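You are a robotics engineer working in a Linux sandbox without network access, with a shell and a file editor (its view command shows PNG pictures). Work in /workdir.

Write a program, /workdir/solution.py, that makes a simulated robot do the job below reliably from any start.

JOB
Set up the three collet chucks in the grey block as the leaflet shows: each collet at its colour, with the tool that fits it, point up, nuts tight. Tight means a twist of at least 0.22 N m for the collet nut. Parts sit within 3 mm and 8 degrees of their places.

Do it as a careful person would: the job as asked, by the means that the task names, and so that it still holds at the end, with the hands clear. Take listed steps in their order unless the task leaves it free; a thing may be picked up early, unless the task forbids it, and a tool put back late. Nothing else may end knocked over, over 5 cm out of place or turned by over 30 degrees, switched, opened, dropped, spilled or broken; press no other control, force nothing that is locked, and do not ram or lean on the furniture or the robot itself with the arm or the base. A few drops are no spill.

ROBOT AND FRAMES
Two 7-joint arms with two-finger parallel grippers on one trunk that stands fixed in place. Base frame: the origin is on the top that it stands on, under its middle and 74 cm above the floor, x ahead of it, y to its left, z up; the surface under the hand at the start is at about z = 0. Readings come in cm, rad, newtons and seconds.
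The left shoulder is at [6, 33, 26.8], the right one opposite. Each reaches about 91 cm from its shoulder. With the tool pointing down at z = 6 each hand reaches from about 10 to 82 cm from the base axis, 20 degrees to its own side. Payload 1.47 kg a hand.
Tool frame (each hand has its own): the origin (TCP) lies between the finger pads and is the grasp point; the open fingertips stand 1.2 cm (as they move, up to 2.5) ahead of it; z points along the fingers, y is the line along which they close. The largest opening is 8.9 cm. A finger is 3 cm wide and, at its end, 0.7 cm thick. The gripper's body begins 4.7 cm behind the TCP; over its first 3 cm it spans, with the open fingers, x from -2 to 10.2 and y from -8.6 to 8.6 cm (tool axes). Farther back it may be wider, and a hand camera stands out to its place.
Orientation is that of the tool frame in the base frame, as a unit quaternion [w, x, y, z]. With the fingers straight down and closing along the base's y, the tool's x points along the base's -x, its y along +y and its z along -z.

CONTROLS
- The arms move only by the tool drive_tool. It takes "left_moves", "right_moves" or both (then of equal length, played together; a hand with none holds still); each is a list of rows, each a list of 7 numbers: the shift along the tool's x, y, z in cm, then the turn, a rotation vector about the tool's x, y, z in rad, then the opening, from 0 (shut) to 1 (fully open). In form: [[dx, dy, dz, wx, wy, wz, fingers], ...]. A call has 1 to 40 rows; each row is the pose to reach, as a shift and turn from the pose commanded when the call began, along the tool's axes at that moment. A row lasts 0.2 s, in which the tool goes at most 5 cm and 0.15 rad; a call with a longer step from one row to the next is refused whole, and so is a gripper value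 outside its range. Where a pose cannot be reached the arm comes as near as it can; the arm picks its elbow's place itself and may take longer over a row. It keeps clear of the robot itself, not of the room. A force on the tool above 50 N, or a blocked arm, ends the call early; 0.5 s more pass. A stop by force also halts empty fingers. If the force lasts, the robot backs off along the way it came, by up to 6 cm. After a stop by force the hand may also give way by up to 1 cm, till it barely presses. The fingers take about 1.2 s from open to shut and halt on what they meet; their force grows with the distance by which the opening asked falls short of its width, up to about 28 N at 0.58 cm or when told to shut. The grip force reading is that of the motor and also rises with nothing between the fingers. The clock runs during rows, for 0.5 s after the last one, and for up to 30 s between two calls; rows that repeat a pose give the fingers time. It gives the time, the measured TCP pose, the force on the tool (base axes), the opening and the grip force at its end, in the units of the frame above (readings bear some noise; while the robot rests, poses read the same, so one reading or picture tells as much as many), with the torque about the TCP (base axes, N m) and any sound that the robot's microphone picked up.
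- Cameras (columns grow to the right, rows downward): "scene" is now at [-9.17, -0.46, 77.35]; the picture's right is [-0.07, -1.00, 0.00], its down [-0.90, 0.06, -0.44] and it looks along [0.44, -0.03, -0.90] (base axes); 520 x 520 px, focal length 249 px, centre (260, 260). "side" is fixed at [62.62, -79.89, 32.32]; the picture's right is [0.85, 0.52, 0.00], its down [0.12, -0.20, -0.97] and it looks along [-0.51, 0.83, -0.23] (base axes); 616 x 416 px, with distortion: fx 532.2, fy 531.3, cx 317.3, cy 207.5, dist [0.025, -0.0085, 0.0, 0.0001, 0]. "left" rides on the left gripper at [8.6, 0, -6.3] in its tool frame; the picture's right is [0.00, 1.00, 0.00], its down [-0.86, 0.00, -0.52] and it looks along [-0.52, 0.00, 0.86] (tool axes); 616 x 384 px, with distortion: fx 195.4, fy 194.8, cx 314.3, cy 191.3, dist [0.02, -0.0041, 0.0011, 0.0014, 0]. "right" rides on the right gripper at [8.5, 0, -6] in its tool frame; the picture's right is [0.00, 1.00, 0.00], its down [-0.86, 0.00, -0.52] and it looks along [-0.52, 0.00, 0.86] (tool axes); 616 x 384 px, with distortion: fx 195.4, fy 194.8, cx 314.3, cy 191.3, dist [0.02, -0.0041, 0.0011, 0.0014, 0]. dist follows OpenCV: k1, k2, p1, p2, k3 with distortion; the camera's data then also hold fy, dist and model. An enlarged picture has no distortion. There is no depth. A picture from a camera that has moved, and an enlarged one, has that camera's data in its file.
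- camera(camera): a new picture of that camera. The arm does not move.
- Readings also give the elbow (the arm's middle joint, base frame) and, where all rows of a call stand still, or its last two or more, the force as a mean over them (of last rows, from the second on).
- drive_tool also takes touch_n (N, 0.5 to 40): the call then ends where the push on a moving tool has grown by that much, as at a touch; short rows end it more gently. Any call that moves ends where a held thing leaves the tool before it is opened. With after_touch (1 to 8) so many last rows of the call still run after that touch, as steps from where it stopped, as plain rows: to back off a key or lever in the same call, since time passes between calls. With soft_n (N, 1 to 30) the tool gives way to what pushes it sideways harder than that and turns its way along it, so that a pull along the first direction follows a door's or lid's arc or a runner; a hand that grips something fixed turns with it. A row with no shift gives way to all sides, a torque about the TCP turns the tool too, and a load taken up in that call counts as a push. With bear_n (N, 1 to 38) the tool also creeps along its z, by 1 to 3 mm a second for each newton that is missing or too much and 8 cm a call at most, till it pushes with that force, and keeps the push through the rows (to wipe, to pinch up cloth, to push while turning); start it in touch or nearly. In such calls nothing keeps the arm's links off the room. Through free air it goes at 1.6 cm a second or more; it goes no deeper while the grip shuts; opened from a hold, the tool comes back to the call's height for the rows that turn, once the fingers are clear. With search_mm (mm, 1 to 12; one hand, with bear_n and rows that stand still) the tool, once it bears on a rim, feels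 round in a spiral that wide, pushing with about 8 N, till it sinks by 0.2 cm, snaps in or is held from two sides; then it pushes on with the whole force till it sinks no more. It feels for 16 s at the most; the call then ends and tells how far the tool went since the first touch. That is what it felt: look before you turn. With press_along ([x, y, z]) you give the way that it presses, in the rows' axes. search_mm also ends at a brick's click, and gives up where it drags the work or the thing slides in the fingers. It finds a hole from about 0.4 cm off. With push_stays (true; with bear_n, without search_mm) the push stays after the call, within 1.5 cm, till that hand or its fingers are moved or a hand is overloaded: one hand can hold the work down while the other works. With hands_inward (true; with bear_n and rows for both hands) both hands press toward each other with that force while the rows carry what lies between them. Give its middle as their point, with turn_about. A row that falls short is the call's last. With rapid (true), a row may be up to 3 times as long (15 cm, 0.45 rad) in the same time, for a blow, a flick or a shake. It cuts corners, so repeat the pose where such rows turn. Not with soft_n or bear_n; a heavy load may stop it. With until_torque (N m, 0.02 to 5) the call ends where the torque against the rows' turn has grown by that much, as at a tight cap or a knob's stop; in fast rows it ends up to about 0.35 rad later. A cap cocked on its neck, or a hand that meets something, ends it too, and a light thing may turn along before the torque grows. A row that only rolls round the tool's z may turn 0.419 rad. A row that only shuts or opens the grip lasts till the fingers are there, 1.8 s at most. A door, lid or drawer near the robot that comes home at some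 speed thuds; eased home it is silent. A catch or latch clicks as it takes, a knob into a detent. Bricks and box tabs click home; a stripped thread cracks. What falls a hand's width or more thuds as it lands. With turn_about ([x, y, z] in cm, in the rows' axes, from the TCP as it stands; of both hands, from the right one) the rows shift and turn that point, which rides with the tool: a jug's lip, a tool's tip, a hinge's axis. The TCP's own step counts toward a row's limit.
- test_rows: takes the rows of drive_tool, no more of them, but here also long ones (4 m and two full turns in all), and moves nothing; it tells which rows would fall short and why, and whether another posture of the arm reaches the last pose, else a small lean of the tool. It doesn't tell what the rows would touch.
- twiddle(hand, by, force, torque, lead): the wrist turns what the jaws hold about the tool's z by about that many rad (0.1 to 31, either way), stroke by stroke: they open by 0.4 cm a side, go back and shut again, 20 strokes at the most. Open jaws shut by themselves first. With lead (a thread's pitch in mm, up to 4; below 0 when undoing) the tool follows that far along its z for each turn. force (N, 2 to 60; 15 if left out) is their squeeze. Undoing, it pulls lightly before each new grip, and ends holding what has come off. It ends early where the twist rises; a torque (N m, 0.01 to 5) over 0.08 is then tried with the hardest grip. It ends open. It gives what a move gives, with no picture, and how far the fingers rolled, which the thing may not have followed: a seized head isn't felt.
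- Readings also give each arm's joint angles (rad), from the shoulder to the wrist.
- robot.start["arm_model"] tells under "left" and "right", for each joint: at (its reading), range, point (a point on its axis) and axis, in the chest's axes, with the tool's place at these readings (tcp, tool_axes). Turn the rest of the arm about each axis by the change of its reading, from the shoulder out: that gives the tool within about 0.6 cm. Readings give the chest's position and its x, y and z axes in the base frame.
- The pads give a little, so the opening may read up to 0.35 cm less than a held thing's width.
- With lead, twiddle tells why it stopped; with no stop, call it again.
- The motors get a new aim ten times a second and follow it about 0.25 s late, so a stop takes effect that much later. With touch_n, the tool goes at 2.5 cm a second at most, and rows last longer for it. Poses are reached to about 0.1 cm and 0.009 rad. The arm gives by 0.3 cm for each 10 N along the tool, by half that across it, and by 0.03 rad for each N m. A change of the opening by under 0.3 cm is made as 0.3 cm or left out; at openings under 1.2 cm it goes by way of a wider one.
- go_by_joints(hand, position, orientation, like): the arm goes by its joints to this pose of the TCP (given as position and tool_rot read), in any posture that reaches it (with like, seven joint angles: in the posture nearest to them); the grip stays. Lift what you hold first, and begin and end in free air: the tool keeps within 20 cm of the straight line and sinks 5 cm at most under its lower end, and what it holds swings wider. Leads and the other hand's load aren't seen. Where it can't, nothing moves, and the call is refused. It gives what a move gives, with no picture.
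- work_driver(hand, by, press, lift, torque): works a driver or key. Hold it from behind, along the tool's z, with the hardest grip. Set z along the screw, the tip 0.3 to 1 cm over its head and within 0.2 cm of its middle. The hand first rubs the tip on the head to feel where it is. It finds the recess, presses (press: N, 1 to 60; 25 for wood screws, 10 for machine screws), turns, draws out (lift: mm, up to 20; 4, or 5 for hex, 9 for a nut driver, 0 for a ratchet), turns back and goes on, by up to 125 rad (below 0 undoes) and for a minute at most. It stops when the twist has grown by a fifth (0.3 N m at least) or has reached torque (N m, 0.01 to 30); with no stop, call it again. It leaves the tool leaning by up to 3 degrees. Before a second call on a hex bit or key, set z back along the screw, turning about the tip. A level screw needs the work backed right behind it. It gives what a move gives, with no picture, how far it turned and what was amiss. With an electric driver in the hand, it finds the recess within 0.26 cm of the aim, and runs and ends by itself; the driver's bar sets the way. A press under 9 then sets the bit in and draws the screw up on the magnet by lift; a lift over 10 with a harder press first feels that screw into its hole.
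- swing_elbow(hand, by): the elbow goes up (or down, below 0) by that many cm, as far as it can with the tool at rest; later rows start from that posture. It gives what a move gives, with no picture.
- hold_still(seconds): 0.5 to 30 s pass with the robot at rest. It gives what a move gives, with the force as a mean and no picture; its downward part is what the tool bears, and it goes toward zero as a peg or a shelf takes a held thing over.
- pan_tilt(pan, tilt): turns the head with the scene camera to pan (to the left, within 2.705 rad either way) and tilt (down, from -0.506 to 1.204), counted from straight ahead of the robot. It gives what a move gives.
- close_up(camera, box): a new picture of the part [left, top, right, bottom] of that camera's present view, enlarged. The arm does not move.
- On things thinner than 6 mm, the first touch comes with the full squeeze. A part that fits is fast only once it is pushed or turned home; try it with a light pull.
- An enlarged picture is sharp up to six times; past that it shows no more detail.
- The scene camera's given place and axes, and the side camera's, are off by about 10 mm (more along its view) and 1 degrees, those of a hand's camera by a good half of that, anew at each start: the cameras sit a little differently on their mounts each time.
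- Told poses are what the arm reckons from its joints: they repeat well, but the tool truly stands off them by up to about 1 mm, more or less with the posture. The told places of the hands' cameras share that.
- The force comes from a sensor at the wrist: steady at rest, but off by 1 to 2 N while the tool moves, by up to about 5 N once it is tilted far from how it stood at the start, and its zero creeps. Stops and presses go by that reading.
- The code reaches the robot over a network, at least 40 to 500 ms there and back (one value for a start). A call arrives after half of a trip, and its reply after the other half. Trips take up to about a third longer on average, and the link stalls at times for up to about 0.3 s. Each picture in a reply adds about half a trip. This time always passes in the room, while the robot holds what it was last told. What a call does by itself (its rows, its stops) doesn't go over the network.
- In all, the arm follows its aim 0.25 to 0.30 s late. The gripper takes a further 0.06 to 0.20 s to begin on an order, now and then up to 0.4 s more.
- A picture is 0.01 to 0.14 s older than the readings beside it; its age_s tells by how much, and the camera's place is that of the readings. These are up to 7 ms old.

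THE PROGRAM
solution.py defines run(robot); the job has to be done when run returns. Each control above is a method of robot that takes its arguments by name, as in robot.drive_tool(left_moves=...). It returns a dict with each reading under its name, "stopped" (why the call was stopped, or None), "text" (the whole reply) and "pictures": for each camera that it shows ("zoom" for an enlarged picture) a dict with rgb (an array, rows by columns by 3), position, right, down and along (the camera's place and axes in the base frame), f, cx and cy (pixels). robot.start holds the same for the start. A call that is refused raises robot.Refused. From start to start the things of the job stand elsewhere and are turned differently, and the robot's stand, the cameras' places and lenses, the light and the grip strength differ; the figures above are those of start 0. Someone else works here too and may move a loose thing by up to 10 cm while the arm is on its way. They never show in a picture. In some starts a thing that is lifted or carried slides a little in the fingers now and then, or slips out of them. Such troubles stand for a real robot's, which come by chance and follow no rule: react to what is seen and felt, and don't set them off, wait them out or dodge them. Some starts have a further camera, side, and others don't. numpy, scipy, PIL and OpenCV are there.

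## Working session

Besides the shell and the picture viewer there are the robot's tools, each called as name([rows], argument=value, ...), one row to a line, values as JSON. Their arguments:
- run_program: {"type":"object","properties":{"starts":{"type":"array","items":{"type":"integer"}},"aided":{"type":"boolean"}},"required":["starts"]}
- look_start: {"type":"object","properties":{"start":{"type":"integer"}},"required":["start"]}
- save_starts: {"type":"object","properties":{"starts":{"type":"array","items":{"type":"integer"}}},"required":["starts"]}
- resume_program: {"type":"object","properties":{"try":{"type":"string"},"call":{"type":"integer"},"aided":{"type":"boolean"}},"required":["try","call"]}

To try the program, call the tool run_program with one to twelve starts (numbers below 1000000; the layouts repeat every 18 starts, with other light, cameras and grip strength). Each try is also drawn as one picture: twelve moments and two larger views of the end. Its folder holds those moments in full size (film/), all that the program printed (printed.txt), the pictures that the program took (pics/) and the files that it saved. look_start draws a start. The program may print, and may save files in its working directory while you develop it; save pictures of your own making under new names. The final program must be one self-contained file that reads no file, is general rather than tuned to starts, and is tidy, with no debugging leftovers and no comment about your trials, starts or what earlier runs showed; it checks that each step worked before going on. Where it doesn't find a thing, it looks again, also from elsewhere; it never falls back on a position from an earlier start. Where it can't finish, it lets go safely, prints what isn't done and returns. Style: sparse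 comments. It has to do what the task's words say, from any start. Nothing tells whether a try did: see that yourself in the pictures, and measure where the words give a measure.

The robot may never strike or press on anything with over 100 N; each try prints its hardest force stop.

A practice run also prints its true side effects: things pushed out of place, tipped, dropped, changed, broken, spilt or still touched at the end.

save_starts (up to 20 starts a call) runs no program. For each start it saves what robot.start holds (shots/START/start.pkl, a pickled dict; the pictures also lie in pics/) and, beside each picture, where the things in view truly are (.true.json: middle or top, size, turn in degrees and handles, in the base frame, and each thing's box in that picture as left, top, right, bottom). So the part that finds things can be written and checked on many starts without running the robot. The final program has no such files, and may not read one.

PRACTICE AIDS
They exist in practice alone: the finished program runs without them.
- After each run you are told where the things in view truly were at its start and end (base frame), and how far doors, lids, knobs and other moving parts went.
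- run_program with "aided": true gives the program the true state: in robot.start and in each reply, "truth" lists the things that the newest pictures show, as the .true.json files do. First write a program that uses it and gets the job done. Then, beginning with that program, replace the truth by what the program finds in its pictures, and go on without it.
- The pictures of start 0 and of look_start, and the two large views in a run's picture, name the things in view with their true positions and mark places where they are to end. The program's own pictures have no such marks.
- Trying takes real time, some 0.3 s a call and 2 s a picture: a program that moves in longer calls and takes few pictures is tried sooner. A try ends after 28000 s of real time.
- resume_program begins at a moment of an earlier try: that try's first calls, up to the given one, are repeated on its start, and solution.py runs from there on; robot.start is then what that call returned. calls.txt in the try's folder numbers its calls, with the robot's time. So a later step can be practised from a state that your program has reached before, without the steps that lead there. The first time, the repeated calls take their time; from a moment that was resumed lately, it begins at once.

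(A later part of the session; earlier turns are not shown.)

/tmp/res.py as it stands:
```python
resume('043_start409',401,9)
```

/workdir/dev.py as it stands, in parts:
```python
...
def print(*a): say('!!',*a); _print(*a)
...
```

```bash
cd /workdir && cat dev.py && cat sab.py && cat lg.py && cat res.sh && cat chk.sh && grep -n "" runs/053_start457/say.txt | sed -n 1,80p | cut -c1-220
```

```text
# ======== development harness
import pickle, time, sys, os, traceback
np.set_printoptions(precision=2,suppress=True,linewidth=170)
SHAPES={s.name:s for s in [BLOCK,LEAFLET,CARRIER,RACK,CHUCK,NUT]+COLLETS+TOOLS}
class Dev: truth=None; calls=0; pics=0; job=None; t0=time.time(); robot=None
def say(*a):
    with open('say.txt','a') as f: _print(f'[{Dev.calls} p{Dev.pics-1} {time.time()-Dev.t0:.0f}s]',*a,file=f)
_print=print
def print(*a): say('!!',*a); _print(*a)
def dump(**e):
    with open('log.pkl','ab') as f: pickle.dump(e,f)
class Counted:
    def __init__(s,r): s.r=r; s.start=r.start; s.Refused=r.Refused
    def __getattr__(s,n):
        f=getattr(s.r,n)
        def g(**a):
            Dev.calls+=1
            try: r=f(**a)
            except s.Refused as e: say('REFUSED',n,np.round(a.get('position',0),1),e); raise
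            if n=='test_rows' and 'every row is in reach' not in r['text']: say('TEST',r['text'][r['text'].find('(row'):][:150].replace('\n',' '))
            if r.get('stopped') and 'as much as was asked' not in r['stopped']: say('STOPPED',n,r['stopped'][:200],r['left_width'],r['right_width'])
            if 'search_mm' in a: say('SEARCH',r['left_position'],r['right_position'],[l for l in r['text'].split('\n') if not l.startswith(('left','right','chest','head','t:'))],r['stopped'])
            if n=='twiddle': say('twiddle',r[a['hand']+'_position'],r[a['hand']+'_joint angles'][6],r['text'].split('head pan')[-1][20:].replace('\n',' '))
            if r.get('truth'): Dev.truth=r['truth']
            snd=[l for l in r.get('text','').split('\n') if 'sound' in l or 'heard' in l]
            if snd: say(snd)
            return r
        return g
def shp(s): return s.name if s.name in SHAPES and SHAPES[s.name] is s else (s.name,s.key,s.pieces)
_take=Camera.take
def take(self,points):
    v=_take(self,points); h=self.hand; v.n=Dev.pics; Dev.pics+=1
    dump(tag=f'{sys._getframe(1).f_code.co_name} {h.name}',png=cv2.imencode('.png',v.rgb.astype('u1'))[1],f=v.f,centre=v.centre,T=v.T,tool=v.tool,width=v.width,n=v.n,tint=self.tint,
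         robot=[(s.T,s.half,s.slack) for s in h.arm()+h.other.body()+POLE],state=state(Dev.job),calls=Dev.calls,truth=Dev.truth)
    return v
Camera.take=take
def wrapf(owner,name,report):
    f=getattr(owner,name) if owner else globals()[name]
    def g(*a,**k):
        r=f(*a,**k); report(r,*a,**k); return r
    setattr(owner,name,g) if owner else globals().__setitem__(name,g)
def fitrep(r,view,shape,starts,frame,*a,**k):
    T,s=r; D=inverse(frame)@T@inverse(starts[0])@frame
    if sys._getframe(2).f_code.co_name!='sight': say(' fit',shape.name,'sup %.2f'%s,'foot',T[:3,3],'d',(T[:3,3]-starts[0][:3,3])@frame[:3,:3],'deg',np.degrees(rotvec(D[:3,:3])).round(1))
    dump(drawn=view.n,things=[(shp(shape),T)])
wrapf(None,'fit_pose',fitrep)
def obsrep(r,w,view,*a,**k):
    say('observe eye',view.T[:3,3].round(),'missing',[s.name for s in w.due if w.missing(s)]); dump(drawn=view.n,things=[(shp(t.shape),t.T) for t in w.things])
wrapf(World,'observe',obsrep)
def refrep(r,w,thing,view,reach):
    if sys._getframe(2).f_code.co_name!='explain': say(' refine',thing.shape.name,'sup %.2f'%r,thing.T[:3,3],vs(thing.shape,thing.T)); dump(drawn=view.n,things=[(shp(thing.shape),thing.T)])
wrapf(World,'refine',refrep)
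wrapf(None,'mount_from_fingers',lambda r,*a:say('mount',r[0][:3,3],'%.2f'%r[1]))
def gorep(r,h,routes,*a,**k):
    c=sys._getframe(2).f_code.co_name
    if c!='park' or not r: say('go',c,h.name,'FAILED' if not r else f'{r.poses[-1][:3,3].round(1)} yaw {np.degrees(bearing(-r.poses[-1][:3,0])):.0f} pitch {np.degrees(np.arcsin(r.poses[-1][2,0])):.0f} cost {r.cost:.1f}')
wrapf(Hand,'go',gorep)
def feelrep(r,h,*a,**k):
    if not r or h.held: say(' feel',r,'tcp',h.T[:3,3],'foot',h.held and h.held.T[:3,3],'F',h.readings[h.name+'_ft_force'],'w',h.width)
wrapf(Hand,'feel',feelrep)
TRUE={'collet chuck':CHUCK,'collet nut':NUT,**{s.name:s for s in COLLETS+TOOLS}}
def vs(shape,T,R=np.eye(3)):
    m=apply(T,shape.middle); c=[t for t in Dev.truth or [] if TRUE.get(t['name']) is shape]
    if not c: return ''
    t=min(c,key=lambda t:norm(t['centre']-m)); return f"true-est {(t['centre']-m)@R} tilt {t['tilt']}/{np.degrees(angle_between(T[:3,2],Z)):.1f}"+(f" yaw {wrap(rad(t['yaw']+90)-bearing(T[:,0]),np.pi)*57.3:.1f}" if shape is CHUCK else '')
_mg=Job.measure_grip
def mg(j,view):
    h=j.hand; R=h.T[:3,:3]; a=vs(h.held.shape,h.held.T,R); _mg(j,view); say(' GRIP prior',a,'| post',vs(h.held.shape,h.held.T,R))
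Job.measure_grip=mg
_fp=fit_pose
def sightrep(r,j,socket,part,view,felt): say(' SIGHT',felt,part.shape.name,'sup %.2f'%r[1],'dz %.2f'%(r[0][2,3]-part.seat),vs(part.shape,r[0]))
wrapf(Job,'sight',sightrep)
import io
def state(job):
    class P(pickle.Pickler):
        def persistent_id(s,o):
            if isinstance(o,Hand): return 'hand',o.name
            if isinstance(o,Shape) and SHAPES.get(o.name) is o: return 'shape',o.name
            if isinstance(o,type) and o.__name__ in('Thing','Shape','World','Socket','Part'): return 'class',o.__name__
        def reducer_override(s,o):
            if type(o) is Part: return Part,tuple(o)
            if type(o) in(Thing,Shape,World,Socket): return object.__new__,(type(o),),o.__dict__
            return NotImplemented
    b=io.BytesIO(); P(b).dump(({k:v for k,v in job.__dict__.items() if k not in('stands','slants')},{h.name:(h.aim,h.opening,(h.held,h.grip,h.grasp),h.camera.mount,h.camera.tint,h.camera.calibrated) for h in job.hands})); return b.getvalue()
def restore(job,data):
    H={h.name:h for h in job.hands}
    class U(pickle.Unpickler):
        def persistent_load(s,p): return H[p[1]] if p[0]=='hand' else SHAPES[p[1]] if p[0]=='shape' else globals()[p[1]]
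    d,hs=U(io.BytesIO(data)).load()
    if d['bare'].shape!=job.bare.shape: d['bare']=np.pad(d['bare'],((2,2),(7,7))); d['world'].last_seen=d['last_seen']
    for s in d['sockets']: s.__dict__.setdefault('vain_searches',0)
    d.setdefault('tried_grips',[]); job.__dict__.update(d)
    for n,h in H.items(): h.aim,h.opening,(h.held,h.grip,h.grasp),h.camera.mount,h.camera.tint,h.camera.calibrated=hs[n]
def checkpoint(name):
    f=getattr(Job,name)
    def g(job,socket,*a,**k):
        say('=====',name,socket.name,socket.filled); dump(checkpoint=Dev.calls,state=state(job)); return f(job,socket,*a,**k)
    setattr(Job,name,g)
checkpoint('fill'); checkpoint('tighten')
_init=Job.__init__
def init(job,robot):
    Dev.job=job; _init(job,robot)
    if RESUME:
        with open(RESUME[0],'rb') as f:
            while (e:=pickle.load(f)).get('checkpoint',e.get('calls'))!=RESUME[1]: pass
        restore(job,e['state']); Dev.calls=RESUME[1]
Job.__init__=init
RESUME=None
SABOTAGE=[]   # (socket name, stage): the part is dropped on the way, once
_insert=Job.insert
def insert(job,socket):
    key=socket.name,socket.filled
    if key in SABOTAGE:
        SABOTAGE.remove(key); h=job.hand; rng=np.random.default_rng(Dev.calls)
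        to=job.seat_pose(socket,0)[:3,3]-h.aim[:3,3]; to[2]=0
        routes=[Route(rng.uniform(),[shifted(turned(h.aim,h.aim[:3,1]*rng.uniform(-.15,.15),h.aim[:3,3]),to*f+rng.normal(0,2,3)*(1,1,0)+Z*rng.uniform(1,6))],h.width) for f in [rng.uniform(.1,.9)]*12]
        h.go(routes,job.airspace()); say('SABOTAGE drop',h.held.shape.name,h.held.middle)
        h.robot.drive_tool(**{h.name+'_moves':[[0]*6+[min(1,h.width/OPENING+.2)]]*3}); h.set_gap(0)
    return _insert(job,socket)
Job.insert=insert
_run=run
def run(robot):
    for n in('left','right'):
        if n not in robot.start['pictures']: robot.start['pictures'][n]=robot.camera(camera=n)['pictures'][n]
    _run(Counted(robot)); say('end')
wrapf(Job,'drag',lambda r,j,t:say('DRAG',r,t.shape.name,[(x['name'],x['centre'],x['tilt']) for x in Dev.truth or [] if TRUE.get(x['name']) is t.shape]))
def resume(run,call,fills=99):
    global RESUME
    RESUME=(f'/workdir/runs/{run}/log.pkl',call); f=Job.fill; n=[0]
    def g(job,socket):
        n[0]+=1
        if n[0]>fills: raise Trouble('dev stop')
        return f(job,socket)
    Job.fill=g
_run2=run
def run(robot):
    rng=np.random.default_rng(int(robot.start['pictures']['right']['rgb'].sum()))
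    SABOTAGE.extend((('red','blue','yellow')[rng.integers(3)],k) for k in range(4))
    _run2(robot)
# offline access to dev logs:  python3 lg.py RUN "[pictures]" cols scale
import glob,sys,time,pickle,io,re
_src=''.join(open(f).read() for f in sorted(glob.glob('/workdir/src/*.py')))
exec(compile(_src,'/workdir/solution.py','exec'))
from logmont import sheet
np.set_printoptions(precision=2,suppress=True,linewidth=170)
SHAPES={s.name:s for s in [BLOCK,LEAFLET,CARRIER,RACK,CHUCK,NUT]+COLLETS+TOOLS}
BY={'collet chuck':CHUCK,'collet nut':NUT,'chuck carrier block':CARRIER,'drill block':RACK,'collet chuck leaflet':LEAFLET,**{s.name:s for s in COLLETS+TOOLS}}
def rundir(run): return sorted(glob.glob(f'/workdir/runs/{run}*' if '_' not in run else f'/workdir/runs/{run.replace("_","_start")}'))[0]
def entries(run):
    out=[]
    with open(rundir(run)+'/log.pkl','rb') as h:
        while True:
            try: out.append(pickle.load(h))
            except EOFError: return out
def pictures(run):
    P={}
    for e in entries(run):
        if 'png' in e: P[e['n']]=e; e['drawn']=[]
        elif 'drawn' in e: P[e['drawn']]['drawn']+=e['things']
    return P
class Cam:
    def __init__(s,e): s.tint=e['tint']; s.mount=inverse(e['tool'])@e['T']; s.calibrated=True
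def mkview(e):
    v=View(dict(rgb=cv2.imdecode(e['png'],1),f=e['f'],cx=e['centre'][0]+.5,cy=e['centre'][1]+.5),Cam(e),e['tool'],e['width'],[Solid(*s) for s in e['robot']]); v.e=e; v.n=e['n']
    return v
def draw(view,things,z=1,gamma=1,blocked=False):
    im=cv2.resize((255*(view.rgb/255)**gamma).astype('u1'),None,fx=z,fy=z,interpolation=cv2.INTER_CUBIC)
    if blocked and z==1: im[view.blocked]=im[view.blocked]*(1,.8,.8)
    for s,T in things:
        s=SHAPES[s] if isinstance(s,str) else Shape(*s,bulk=[None]) if isinstance(s,tuple) else s; seen=inverse(view.T)@T
        if apply(seen,s.middle)[2]<3: continue
        pts,n,a,b=Edges.sample(view,s,seen,None)
        for u in view.pixels(apply(seen,pts[a!=b]))[::2]:
            if abs(u).max()<5000: cv2.circle(im,tuple(np.round(((u+.5)*z-.5)*16).astype(int).tolist()),8,(0,255,0),-1,cv2.LINE_AA,4)
    return im
class Stub:
    def __init__(s,n): s.name=n
def unstate(data,H=None):
    H=H or {n:Stub(n) for n in('left','right')}
    class U(pickle.Unpickler):
        def persistent_load(s,p): return H[p[1]] if p[0]=='hand' else SHAPES[p[1]] if p[0]=='shape' else (lambda *a:Part(*a[:len(Part._fields)])) if p[1]=='Part' else globals()[p[1]]
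        def find_class(s,m,n): return globals()[n] if n in globals() and m in('solution','__main__','program') else super().find_class(m,n)
    return U(io.BytesIO(data)).load()
def show(items,cols=3,z=1,gamma=1,blocked=False):
    ims=[];tags=[];cache={}
    for run,n in items:
        P=cache.setdefault(run,None) or pictures(run); cache[run]=P
        if n in P: e=P[n]; ims.append(draw(mkview(e),e['drawn'],z,gamma,blocked)); tags.append(f"{run} p{n} {e['tag']}")
    sheet(ims,'/workdir/v/a.png',cols,1,tags)
if __name__=='__main__':
    a=sys.argv[1:]; items=[]
    while a and ':' in a[0]: r,ns=a.pop(0).split(':'); items+=[(r,n) for n in np.ravel(eval(ns)).tolist()]
    show(items,**eval('dict('+','.join(a)+')'))
#!/bin/bash
# res.sh RUN CALL FILLS
echo "resume('$1',$2,$3)" > /tmp/res.py; ./build.sh dev.py /tmp/res.py
#!/bin/bash
# chk.sh RUN : troubles of each start
for d in /workdir/runs/$1_start*; do echo "== $(basename $d) $(tail -1 $d/say.txt | cut -c1-30)"; grep -E "!!|STOPPED|REFUSED|DRAG|SEARCH|sound|TEST" $d/say.txt | grep -v "torque asked\|All three" | cut -c1-${2:-130}; done
1:[4 p-1 8s] go look right [34.7 -8.1 33.8] yaw -0 pitch 15 cost 0.2
2:[14 p3 16s] mount [ 9.19  0.11 -6.71] 0.96
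3:[15 p4 49s] observe eye [27. -8. 43.] missing ['leaflet', 'nut', 'red collet']
4:[17 p4 56s] go look right [ 52.3 -18.1  33.1] yaw -120 pitch 15 cost 0.2
5:[18 p5 57s]  refine grey block sup 0.87 [22.08 -9.86 -0.  ] 
6:[18 p5 59s] observe eye [ 56. -12.  42.] missing ['nut', 'red collet']
7:[21 p5 64s] go look right [ 3.7 -9.9 33.1] yaw 60 pitch 15 cost 0.8
8:[22 p6 65s]  refine grey block sup 0.94 [ 21.95 -10.13  -0.  ] 
9:[22 p6 66s] observe eye [ -0. -16.  42.] missing ['nut', 'red collet']
10:[26 p6 72s] go look right [ 12.3 -58.1  33.1] yaw -120 pitch 15 cost 0.2
11:[27 p7 76s] observe eye [ 16. -52.  42.] missing ['red collet']
12:[29 p7 82s] go look right [15.2  7.1 29.5] yaw -30 pitch 30 cost 1.1
13:[30 p8 84s] observe eye [11. 10. 40.] missing ['red collet']
14:[35 p8 95s] go look left [48.  38.6 33.6] yaw 90 pitch 15 cost 0.2
15:[45 p12 107s] mount [ 8.37  0.47 -6.81] 0.92
16:[46 p13 111s] observe eye [48. 32. 42.] missing ['red collet']
17:[50 p13 122s] go look right [ 55.9 -36.2  29.7] yaw -90 pitch 0 cost 0.3
18:[51 p14 125s] observe eye [ 56. -27.  36.] missing ['red collet']
19:[55 p14 135s] go look left [12.8 58.3 29.9] yaw 60 pitch 30 cost 1.1
20:[56 p15 136s] observe eye [11. 55. 40.] missing ['red collet']
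21:[59 p15 144s] go look left [ 26.1 -23.8  23.7] yaw 30 pitch 45 cost 4.8
22:[60 p16 147s] observe eye [ 25. -24.  34.] missing []
23:[60 p16 147s] ===== fill red 0
24:[64 p16 158s] go approach left [17.   9.4  3.9] yaw 144 pitch 14 cost 2.3
25:[66 p17 163s] observe eye [22.  5. 25.] missing []
26:[68 p18 169s]  refine chuck sup 0.77 [22.49  5.63  0.84] true-est [-0.07  0.07 -0.02] tilt 74/73.3 yaw 75.9
27:[73 p18 187s] go insert left [22.8 -3.1  9.2] yaw 148 pitch -59 cost 2.5
28:[74 p19 188s]  fit chuck sup 0.91 foot [21.83 -2.56 11.94] d [-0.07  0.01 -0.01] deg [-1.9  0.8 -1. ]
29:[74 p19 188s]  GRIP prior true-est [ 0.01 -0.   -0.06] tilt 1/0.0 yaw 0.0 | post true-est [ 0.03 -0.   -0.06] tilt 1/0.0 yaw -1.0
30:[74 p19 188s]  fit grey block sup 1.00 foot [21.9  -9.92 -0.  ] d [0.01 0.11 0.  ] deg [ 0.  0. -0.]
31:[75 p19 199s]  feel False tcp [22.88 -3.06  8.56] foot [21.92 -2.43  1.48] F [-0.8, 0.4, -2.9] w 4.56
32:[78 p20 204s]  SIGHT False chuck sup 0.60 dz 0.74 true-est [-0.08  0.06  0.14] tilt 0/0.0 yaw 8.5
33:[80 p20 207s] go look left [26.5 -4.5 19.7] yaw 150 pitch -15 cost 0.5
34:[82 p21 209s]  SIGHT False chuck sup 0.70 dz 0.71 true-est [-0.02  0.03  0.17] tilt 0/0.0 yaw 3.1
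35:[82 p21 209s] !! red: the chuck stands too high
36:[84 p21 213s] go approach left [21.9 -2.4 10.7] yaw 75 pitch 0 cost 0.0
37:[89 p21 225s] !! red: the fingers did not close on the chuck
38:[92 p21 233s] go approach left [31.9  6.3  9.4] yaw 75 pitch 0 cost 0.0
39:[94 p22 237s] observe eye [29. -2. 28.] missing ['chuck']
40:[96 p23 244s]  refine chuck sup 0.90 [32.12  6.23  0.  ] true-est [-0.02 -0.03  0.  ] tilt 0/0.0 yaw 0.6
41:[101 p23 260s] go insert left [21.9 -2.5 11.5] yaw 73 pitch -0 cost 0.0
42:[102 p24 262s]  fit chuck sup 0.85 foot [21.97 -2.49 11.97] d [ 0.06 -0.06 -0.01] deg [0.4 0.7 0. ]
43:[102 p24 262s]  GRIP prior true-est [-0.    0.02 -0.04] tilt 1/0.1 yaw -0.1 | post true-est [-0.02  0.02 -0.03] tilt 1/0.1 yaw -0.1
44:[102 p24 262s]  fit grey block sup 0.93 foot [ 21.99 -10.01  -0.  ] d [ 0.06 -0.07  0.  ] deg [ 0.   0.  -0.1]
45:[103 p24 267s]  feel False tcp [22.   -2.57 20.39] foot [22.03 -2.56 10.99] F [-0.4, 0.2, -4.1] w 3.0
46:[106 p24 274s] go insert left [22.  -2.5 11.5] yaw 73 pitch -0 cost 0.0
47:[107 p25 275s]  fit chuck sup 0.86 foot [22.1  -2.53 12.05] d [-0.03 -0.08 -0.01] deg [0.6 0.  0.5]
48:[107 p25 275s]  GRIP prior true-est [-0.03  0.01 -0.06] tilt 1/0.1 yaw -0.1 | post true-est [-0.02  0.01 -0.05] tilt 1/0.1 yaw 0.2
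49:[107 p25 275s]  fit grey block sup 0.90 foot [ 21.98 -10.01  -0.  ] d [-0.01 -0.    0.  ] deg [ 0.  0. -0.]
50:[108 p25 282s]  feel False tcp [21.93 -2.51 19.44] foot [21.97 -2.5  10.05] F [-0.7, -0.1, -3.0] w 3.0
51:[111 p25 286s] go insert left [22.  -2.5 11.5] yaw 73 pitch -0 cost 0.0
52:[112 p26 287s]  fit chuck sup 0.87 foot [22.   -2.55 11.98] d [ 0.04 -0.03  0.01] deg [0.2 0.5 0.8]
53:[112 p26 287s]  GRIP prior true-est [-0.01  0.02 -0.01] tilt 0/0.4 yaw -0.8 | post true-est [-0.02  0.02 -0.01] tilt 0/0.4 yaw -0.4
54:[112 p26 287s]  fit grey block sup 0.92 foot [ 21.98 -10.02  -0.  ] d [ 0.   -0.01  0.  ] deg [0. 0. 0.]
55:[113 p26 291s]  feel False tcp [21.97 -2.54 19.43] foot [21.97 -2.5  10.04] F [-0.8, 0.1, -2.6] w 3.0
56:[116 p26 296s] go insert left [22.  -2.6 11.5] yaw 73 pitch -0 cost 0.0
57:[117 p27 297s]  fit chuck sup 0.87 foot [21.96 -2.56 11.97] d [ 0.06 -0.02  0.01] deg [0.1 0.7 0.7]
58:[117 p27 297s]  GRIP prior true-est [-0.01 -0.04 -0.02] tilt 0/0.1 yaw 0.0 | post true-est [-0.02 -0.04 -0.01] tilt 0/0.1 yaw 0.4
59:[117 p27 297s]  fit grey block sup 0.90 foot [ 21.98 -10.03  -0.  ] d [-0.01 -0.01  0.  ] deg [ 0.  0. -0.]
60:[118 p27 301s]  feel False tcp [21.94 -2.54 19.44] foot [21.94 -2.52 10.06] F [-0.5, 0.2, -2.6] w 3.0
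61:[119 p27 303s] !! red: the chuck does not go in at red
62:[120 p28 305s]  fit chuck sup 0.86 foot [21.96 -2.59 11.95] d [0.02 0.01 0.02] deg [-0.2  0.4  0.9]
63:[120 p28 305s]  GRIP prior true-est [-0.07  0.   -0.03] tilt 0/0.1 yaw -0.0 | post true-est [-0.08  0.   -0.03] tilt 0/0.1 yaw 0.4
64:[122 p28 310s] go free_hand left [36.  -0.   9.4] yaw 90 pitch -0 cost 0.0
65:[123 p28 323s]  feel False tcp [36.05 -0.04  9.4 ] foot [36.06 -0.02  0.02] F [-0.4, 0.4, -2.4] w 3.0
66:[127 p28 330s] go approach left [36.1 -0.   9.4] yaw 75 pitch 0 cost 0.0
67:[129 p29 340s] observe eye [33. -8. 28.] missing ['chuck']
68:[131 p30 347s]  refine chuck sup 0.87 [36.06  0.09  0.  ] true-est [ 0.05  0.01 -0.  ] tilt 0/0.1 yaw 0.7
69:[136 p30 362s] go insert left [22.  -2.6 11.5] yaw 60 pitch -0 cost 0.0
70:[137 p31 363s]  fit chuck sup 0.87 foot [21.99 -2.58 11.99] d [ 0.08 -0.06 -0.01] deg [ 0.4  0.7 -0.5]
71:[137 p31 363s]  GRIP prior true-est [-0.01 -0.03 -0.02] tilt 0/0.2 yaw 0.2 | post true-est [-0.03 -0.03 -0.01] tilt 0/0.1 yaw -0.1
72:[137 p31 363s]  fit grey block sup 0.88 foot [ 21.99 -10.    -0.  ] d [0.01 0.03 0.  ] deg [ 0.  0. -0.]
73:[138 p31 368s]  feel False tcp [21.94 -2.46 19.41] foot [21.98 -2.42 10.03] F [-0.5, 0.2, -2.7] w 3.08
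74:[141 p31 374s] go insert left [22.  -2.5 11.5] yaw 59 pitch -0 cost 0.0
75:[142 p32 375s]  fit chuck sup 0.84 foot [22.09 -2.66 11.96] d [ 0.05 -0.05 -0.01] deg [ 0.3  0.6 -0.3]
76:[142 p32 375s]  GRIP prior true-est [-0.01 -0.03 -0.04] tilt 0/0.1 yaw -0.1 | post true-est [-0.02 -0.03 -0.04] tilt 0/0.1 yaw -0.2
77:[142 p32 375s]  fit grey block sup 0.88 foot [ 22.   -10.01  -0.  ] d [ 0.01 -0.01  0.  ] deg [0. 0. 0.]
78:[143 p32 379s]  feel False tcp [21.92 -2.51 19.42] foot [21.96 -2.5  10.04] F [-0.8, 0.5, -2.5] w 3.08
79:[146 p32 386s] go insert left [22.  -2.5 11.5] yaw 59 pitch -0 cost 0.0
80:[147 p33 388s]  fit chuck sup 0.87 foot [22.06 -2.59 11.94] d [-0.03 -0.03  0.  ] deg [ 0.2 -0.  -0.2]
```

```bash
cd /workdir && sed -n 78,96p runs/053_start457/calls.txt | cut -c1-400; ls runs/053_start457; python3 lg.py 053_457:19,20,21,22,24 cols=3
```

```text
78 158.1 s close_up
79 158.6 s test_rows
80 161.2 s drive_tool
81 163.0 s drive_tool
82 163.0 s close_up
83 164.1 s test_rows
84 167.5 s drive_tool
85 169.5 s drive_tool
86 173.5 s drive_tool
87 177.3 s drive_tool
88 178.9 s drive_tool
89 180.7 s drive_tool
90 182.5 s drive_tool
91 183.5 s test_rows
92 185.7 s drive_tool
93 187.3 s drive_tool
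94 187.4 s close_up
95 193.7 s drive_tool
96 193.8 s close_up
calls.txt
film
film.png
log.pkl
pics
printed.txt
say.txt
solution.py
```

View /workdir/v/a.png

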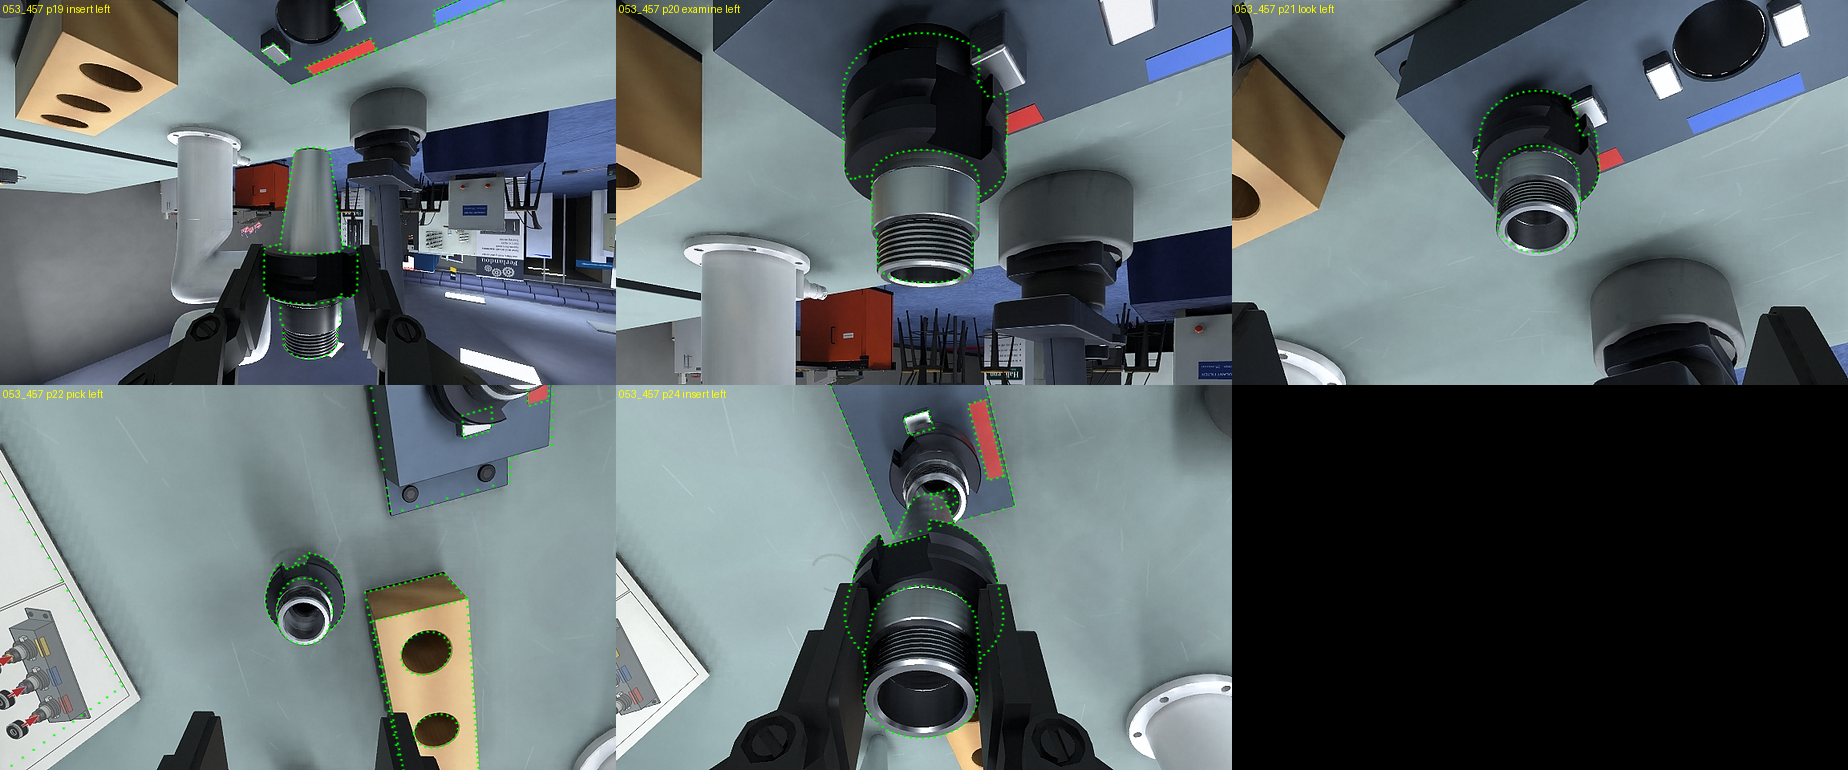

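```bash
cd /workdir && cp solution.py /tmp/sol_dev_backup.py && cat > solution.py <<'EOF'
def run(robot):
    s=robot.start
    print(s['left_width'], s['left_position'], s['left_ft_force'], s['left_grip_force'], s.get('stopped'))
EOF
grep -n "SABOTAGE\|!!\|DRAG\|FAILED" runs/053_start465/say.txt | cut -c1-170 | head -40
```

```text
23:[45 p11 150s] SABOTAGE drop chuck [34.97  0.39 19.24]
25:[47 p11 154s] !! blue: the chuck slipped out of the fingers
33:[75 p18 215s] !! blue: the chuck slipped out of the fingers
47:[102 p24 293s] !! blue: the chuck stands too high
98:[184 p41 539s] !! yellow: the yellow collet slipped out of the fingers
102:[191 p42 550s] go approach right FAILED
103:[194 p42 557s] go approach left FAILED
104:[194 p42 557s] go approach left FAILED
105:[196 p42 559s] go approach right FAILED
108:[199 p43 565s] !! yellow: the yellow collet could not be gripped where it was
109:[199 p43 565s] go approach right FAILED
110:[201 p43 569s] go approach left FAILED
111:[201 p43 570s] go approach left FAILED
112:[203 p43 572s] go approach right FAILED
115:[208 p44 584s] !! yellow: the yellow collet could not be gripped where it was
116:[208 p44 584s] go approach right FAILED
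117:[210 p44 589s] go approach left FAILED
118:[210 p44 589s] go approach left FAILED
119:[212 p44 591s] go approach right FAILED
120:[212 p44 591s] go drag right FAILED
121:[214 p44 593s] go drag left FAILED
122:[214 p44 593s] DRAG False yellow collet [('yellow collet', [14.1, -32.7, 1.0], 90)]
123:[214 p44 593s] !! yellow: the yellow collet could not be gripped where it was
126:[219 p45 612s] go approach left FAILED
127:[222 p45 623s] go approach right FAILED
128:[222 p45 623s] go approach right FAILED
129:[224 p45 625s] go approach left FAILED
132:[228 p46 635s] !! yellow: the yellow collet could not be gripped where it was
133:[228 p46 635s] go approach left FAILED
134:[231 p46 644s] go approach right FAILED
135:[231 p46 644s] go approach right FAILED
136:[233 p46 645s] go approach left FAILED
139:[237 p47 653s] !! yellow: the yellow collet could not be gripped where it was
140:[237 p47 653s] go approach left FAILED
141:[240 p47 663s] go approach right FAILED
142:[240 p47 663s] go approach right FAILED
143:[242 p47 665s] go approach left FAILED
144:[242 p47 665s] go drag left FAILED
145:[244 p47 667s] go drag right FAILED
146:[244 p47 667s] DRAG False yellow collet [('yellow collet', [14.1, -32.7, 1.0], 90)]
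```

resume_program(try="053_start457", call=88, aided=true)

```text
start 457: the program ran to its end; ended at 179 s after 0 calls; force stops 0; side effects: chuck is still touched; picture: runs/054_start457/film.png
truly, at the start (base frame, cm): collet chuck middle [37.6, 27.7, 4.8], turned 177.0 degrees; red collet middle [7.1, -24.9, 1.7], turned -93.0 degrees; gold drill middle [39.5, -39.2, 4.9], turned -101.0 degrees; collet chuck middle [32.1, 6.2, 4.8], turned -87.0 degrees; blue collet middle [18.5, -41.8, 1.7], turned 134.0 degrees; silver reamer middle [38.5, -43.9, 4.9], turned -101.0 degrees; collet chuck middle [18.7, 8.4, 2.2], turned -98.0 degrees; yellow collet middle [18.3, -33.4, 1.7], turned -15.0 degrees; black tap middle [40.4, -34.5, 4.9], turned -101.0 degrees; collet nut middle [33.1, -24.3, 1.0], turned 175.0 degrees; collet nut middle [26.4, -31.6, 1.0], turned 99.0 degrees; collet nut middle [33.0, -54.7, 1.0], turned 42.0 degrees; collet chuck leaflet middle [58.0, -7.7, 13.3], turned -92.0 degrees; chuck carrier block middle [25.5, 19.0, 2.7], turned -90.0 degrees; drill block middle [39.5, -39.2, 1.5], turned -101.0 degrees
truly, at the end (base frame, cm): collet chuck middle [37.6, 27.7, 4.8], turned 177.0 degrees; red collet middle [7.1, -24.9, 1.7], turned -93.0 degrees; gold drill middle [39.5, -39.2, 4.9], turned -101.0 degrees; collet chuck middle [32.1, 6.2, 4.8], turned -87.0 degrees; blue collet middle [18.5, -41.8, 1.7], turned 134.0 degrees; silver reamer middle [38.5, -43.9, 4.9], turned -101.0 degrees; collet chuck middle [21.8, -2.4, 6.3], turned -60.0 degrees; yellow collet middle [18.3, -33.4, 1.7], turned -15.0 degrees; black tap middle [40.4, -34.5, 4.9], turned -101.0 degrees; collet nut middle [33.1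, -24.3, 1.0], turned 175.0 degrees; collet nut middle [26.4, -31.6, 1.0], turned 99.0 degrees; collet nut middle [33.0, -54.7, 1.0], turned 42.0 degrees; chuck carrier block middle [25.5, 19.0, 2.7], turned -90.0 degrees; collet chuck leaflet middle [58.0, -7.7, 13.3], turned -92.0 degrees; drill block middle [39.5, -39.2, 1.5], turned -101.0 degrees
3.81 [22.04, -2.47, 10.79] [2.5, -0.1, 0.7] 28.3 None
```

```bash
cd /workdir && sed -n 88,125p runs/053_start465/say.txt | cut -c1-190; python3 lg.py 053_465:41,42,43,44 cols=2; cat src/b_kin.py
```

```text
[167 p38 498s]  GRIP prior true-est [-0.1  -0.07  0.06] tilt 0/0.1 | post true-est [-0.07 -0.07  0.08] tilt 0/0.1
[167 p38 499s]  fit stack sup 0.75 foot [26.96 -4.97 -0.  ] d [-0.09  0.15  0.  ] deg [ 0.   0.  -0.2]
[168 p38 507s]  feel False tcp [27.1  -4.94 12.82] foot [27.04 -4.94  8.12] F [-0.4, 0.2, 0.7] w 1.96
[171 p39 511s]  SIGHT False blue collet sup 0.80 dz 0.06 true-est [ 0.12 -0.07 -0.01] tilt 0/0.0
[171 p39 511s] ===== fill yellow 1
[174 p39 517s] go approach right [ 16.5 -23.4   5.1] yaw -165 pitch -30 cost 1.8
[176 p40 521s] observe eye [ 27. -21.  18.] missing []
[178 p41 526s]  refine yellow collet sup 0.77 [ 16.17 -23.57   0.  ] true-est [-0.07 -0.03  0.  ] tilt 0/0.0
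[183 p41 538s] STOPPED drive_tool stopped in row 7 (right hand): the held thing left the tool; the commanded pose is now the measured one 3.6 0.0
[183 p41 538s] ['heard: thud']
[184 p41 539s] !! yellow: the yellow collet slipped out of the fingers
[189 p41 547s] go look right [ 18.6 -12.4  27.6] yaw 150 pitch 15 cost 0.2
[191 p42 550s]  refine grey block sup 0.80 [27.16 -4.97 -0.  ] 
[191 p42 550s] observe eye [ 24. -16.  36.] missing []
[191 p42 550s] go approach right FAILED
[194 p42 557s] go approach left FAILED
[194 p42 557s] go approach left FAILED
[196 p42 559s] go approach right FAILED
[198 p42 564s] go look right [ 25.  -27.   16.2] yaw 30 pitch 30 cost 2.9
[199 p43 565s] observe eye [ 21. -29.  26.] missing []
[199 p43 565s] !! yellow: the yellow collet could not be gripped where it was
[199 p43 565s] go approach right FAILED
[201 p43 569s] go approach left FAILED
[201 p43 570s] go approach left FAILED
[203 p43 572s] go approach right FAILED
[207 p43 582s] go look right [ 19.8 -43.4  16.2] yaw -60 pitch 30 cost 2.9
[208 p44 584s] observe eye [ 18. -40.  26.] missing []
[208 p44 584s] !! yellow: the yellow collet could not be gripped where it was
[208 p44 584s] go approach right FAILED
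[210 p44 589s] go approach left FAILED
[210 p44 589s] go approach left FAILED
[212 p44 591s] go approach right FAILED
[212 p44 591s] go drag right FAILED
[214 p44 593s] go drag left FAILED
[214 p44 593s] DRAG False yellow collet [('yellow collet', [14.1, -32.7, 1.0], 90)]
[214 p44 593s] !! yellow: the yellow collet could not be gripped where it was
[217 p44 605s] go look left [ 25.2 -32.   24.2] yaw 180 pitch 0 cost 2.7
[219 p45 611s] observe eye [ 34. -32.  31.] missing []


# ---------------------------------------------------------------- the robot's shape

OPENING = 8.88
POLE = [Solid.rod((0, 0, 0), (0, 0, 8), 5.2), Solid(pose((-1.6, 0, 9.3)), (9.7, 2.9, 1.8)),
        Solid.rod((0.2, 0, 10), (-19.5, 0, 75), 2.0), Solid.ball((-14, 0, 78), 9)]


def tip_reach(width):
    """How far the fingertips stand ahead of the TCP at this opening."""
    return np.sqrt(5.5 ** 2 - (width / 2 - 0.9) ** 2) - 2.99


def gripper_balls(width):
    """Rows of x, y, z, radius in the tool frame that fill the fingers, the body and the camera."""
    tip, pad = tip_reach(width), width / 2
    lever = np.arccos((pad - 0.9) / 5.5) - 0.55
    knuckle = np.array([3.5 + 4.4 * np.cos(lever), -9.1 + 4.4 * np.sin(lever)])
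    hinge = np.array([pad + 2.6, tip - 6.1])
    side = [(x, pad + 0.35, tip - z, 0.35) for x in (-1.15, -0.4, 0.4, 1.15) for z in (0.35, 1.0)]
    side += [(x, pad + 0.55, tip - z, 0.55) for x in (-0.95, 0, 0.95) for z in (1.9, 2.8, 3.6)]
    side += [(0, pad + 1.2, tip - 4.6, 1.1), (0, *hinge, 1.2), (0, *knuckle, 1.1), (0, *(knuckle + hinge) / 2, 1.1),
             (0, *(knuckle + (3.5, -9.1)) / 2, 1.2), (0, 3, -6.7, 2.1), (0, 2.2, -9.5, 3.0), (0, 0.8, -13, 4.0)]
    middle = [(0, 0, -6.7, 2.1), (-3.8, 0, -10.5, 1.8), (9.0, 0, -7.0, 2.3), (6.3, 0, -9.5, 1.4), (0, 0, -17, 4.4)]
    return np.array(side + [(x, -y, z, r) for x, y, z, r in side] + middle)


class Chain:
    """Kinematics of one arm; every method takes many postures (rows of joint angles) at once."""

    def __init__(self, model, chest):
        self.zero = np.array(model["at"])
        self.low, self.high = np.array(model["range"]).T
        self.points, self.axes = apply(chest, model["point"]), np.array(model["axis"]) @ chest[:3, :3].T
        self.axes = unit(self.axes)
        self.tool = chest @ pose(model["tcp"], Rotation.from_matrix(np.transpose(model["tool_axes"])).as_matrix())
        self.cross = np.array([np.cross(np.eye(3), a) for a in self.axes])
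        shoulder, upper, elbow, wrist = self.points[[1, 2, 3, 5]]
        bend = wrist + self.axes[4] * ((elbow - wrist) @ self.axes[4])
        neck = self.tool[:3, 3] - 24.7 * self.tool[:3, 2]
        balls = [(1, shoulder, 10.0), (2, upper, 6.0), (2, (shoulder + upper) / 2, 5.5), (3, elbow, 7.0)]
        balls += [(4, bend + (wrist - bend) * k, 5.0) for k in (0.15, 0.35, 0.55, 0.75)]
        balls += [(4, wrist, 5.5), (5, neck, 5.5), (5, (neck + wrist) / 2, 5.5), (5, neck + 4 * self.tool[:3, 2], 4.8)]
        self.link, self.centres, self.radii = (np.array(c) for c in zip(*balls))
        self.base = shoulder * (1, 1, 0)
        self.column = [Solid.rod(self.base, self.base + top * Z, radius)
                       for top, radius in ((1, 6.35), (4, 5.9), (9, 5.3), (31, 4.7))]
        self.column.append(Solid(pose(self.base + (-7.5, 0, 3)), (3.5, 2.5, 3)))

    def links(self, q):
        R, t = np.broadcast_to(np.eye(3), (len(q), 3, 3)), np.zeros((len(q), 3))
        sin, cos = np.sin(q - self.zero)[..., None, None], np.cos(q - self.zero)[..., None, None]
        turns, shifts = [], []
        for j, (K, point) in enumerate(zip(self.cross, self.points)):
            joint = np.eye(3) + sin[:, j] * K + (1 - cos[:, j]) * (K @ K)
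            t = t + R @ point
            R = R @ joint
            t = t - R @ point
            turns.append(R)
            shifts.append(t)
        return np.stack(turns, 1), np.stack(shifts, 1)

    def tools(self, q, links=None):
        R, t = links or self.links(q)
        T = np.tile(np.eye(4), (len(q), 1, 1))
        T[:, :3, :3], T[:, :3, 3] = R[:, 6] @ self.tool[:3, :3], R[:, 6] @ self.tool[:3, 3] + t[:, 6]
        return T

    def balls(self, q):
        R, t = self.links(q)
        return np.einsum("bkij,kj->bki", R[:, self.link], self.centres) + t[:, self.link]

    def solve(self, q, goals, rounds):
        """Least-motion inverse kinematics. Gives the postures and what they miss the goals by."""
        for k in range(rounds + 1):
            R, t = self.links(q)
            T = self.tools(q, (R, t))
            miss = np.hstack([(goals[..., :3, 3] - T[:, :3, 3]) / 20,
                              rotvec(goals[..., :3, :3] @ T[:, :3, :3].transpose(0, 2, 1))])
            if k == rounds:
                return q, 20 * norm(miss, axis=1)
            axes = np.einsum("bkij,kj->bki", R, self.axes)
            levers = T[:, None, :3, 3] - np.einsum("bkij,kj->bki", R, self.points) - t
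            J = np.concatenate([np.cross(axes, levers) / 20, axes], 2)
            step = (J @ np.linalg.solve(J.transpose(0, 2, 1) @ J + 0.002 * np.eye(6), miss[..., None]))[..., 0]
            q = np.clip(q + step / np.maximum(1, np.abs(step).max(1, keepdims=True) / 0.5), self.low, self.high)

    def margin(self, q):
        return np.minimum(q - self.low, self.high - q).min(-1)

    def seeds(self, goal):
        """Starting postures: elbow up and swung to either side, wrist both ways."""
        azimuth = bearing(goal[:3, 3] - 20 * goal[:3, 2] - self.base) * np.sign(self.axes[0, 2])
        same_way = np.sign(self.axes[0, 2] * self.axes[2, 2])
        return np.clip([(azimuth + elbow, -0.2, -elbow * same_way, 2.2, flip, bend, spin)
                        for elbow in (0, -0.8, 0.8) for flip, bend in ((0, 1.2), (2.2, -0.8), (-2.2, -0.8))
                        for spin in (-2, 0, 2)], self.low, self.high)
```

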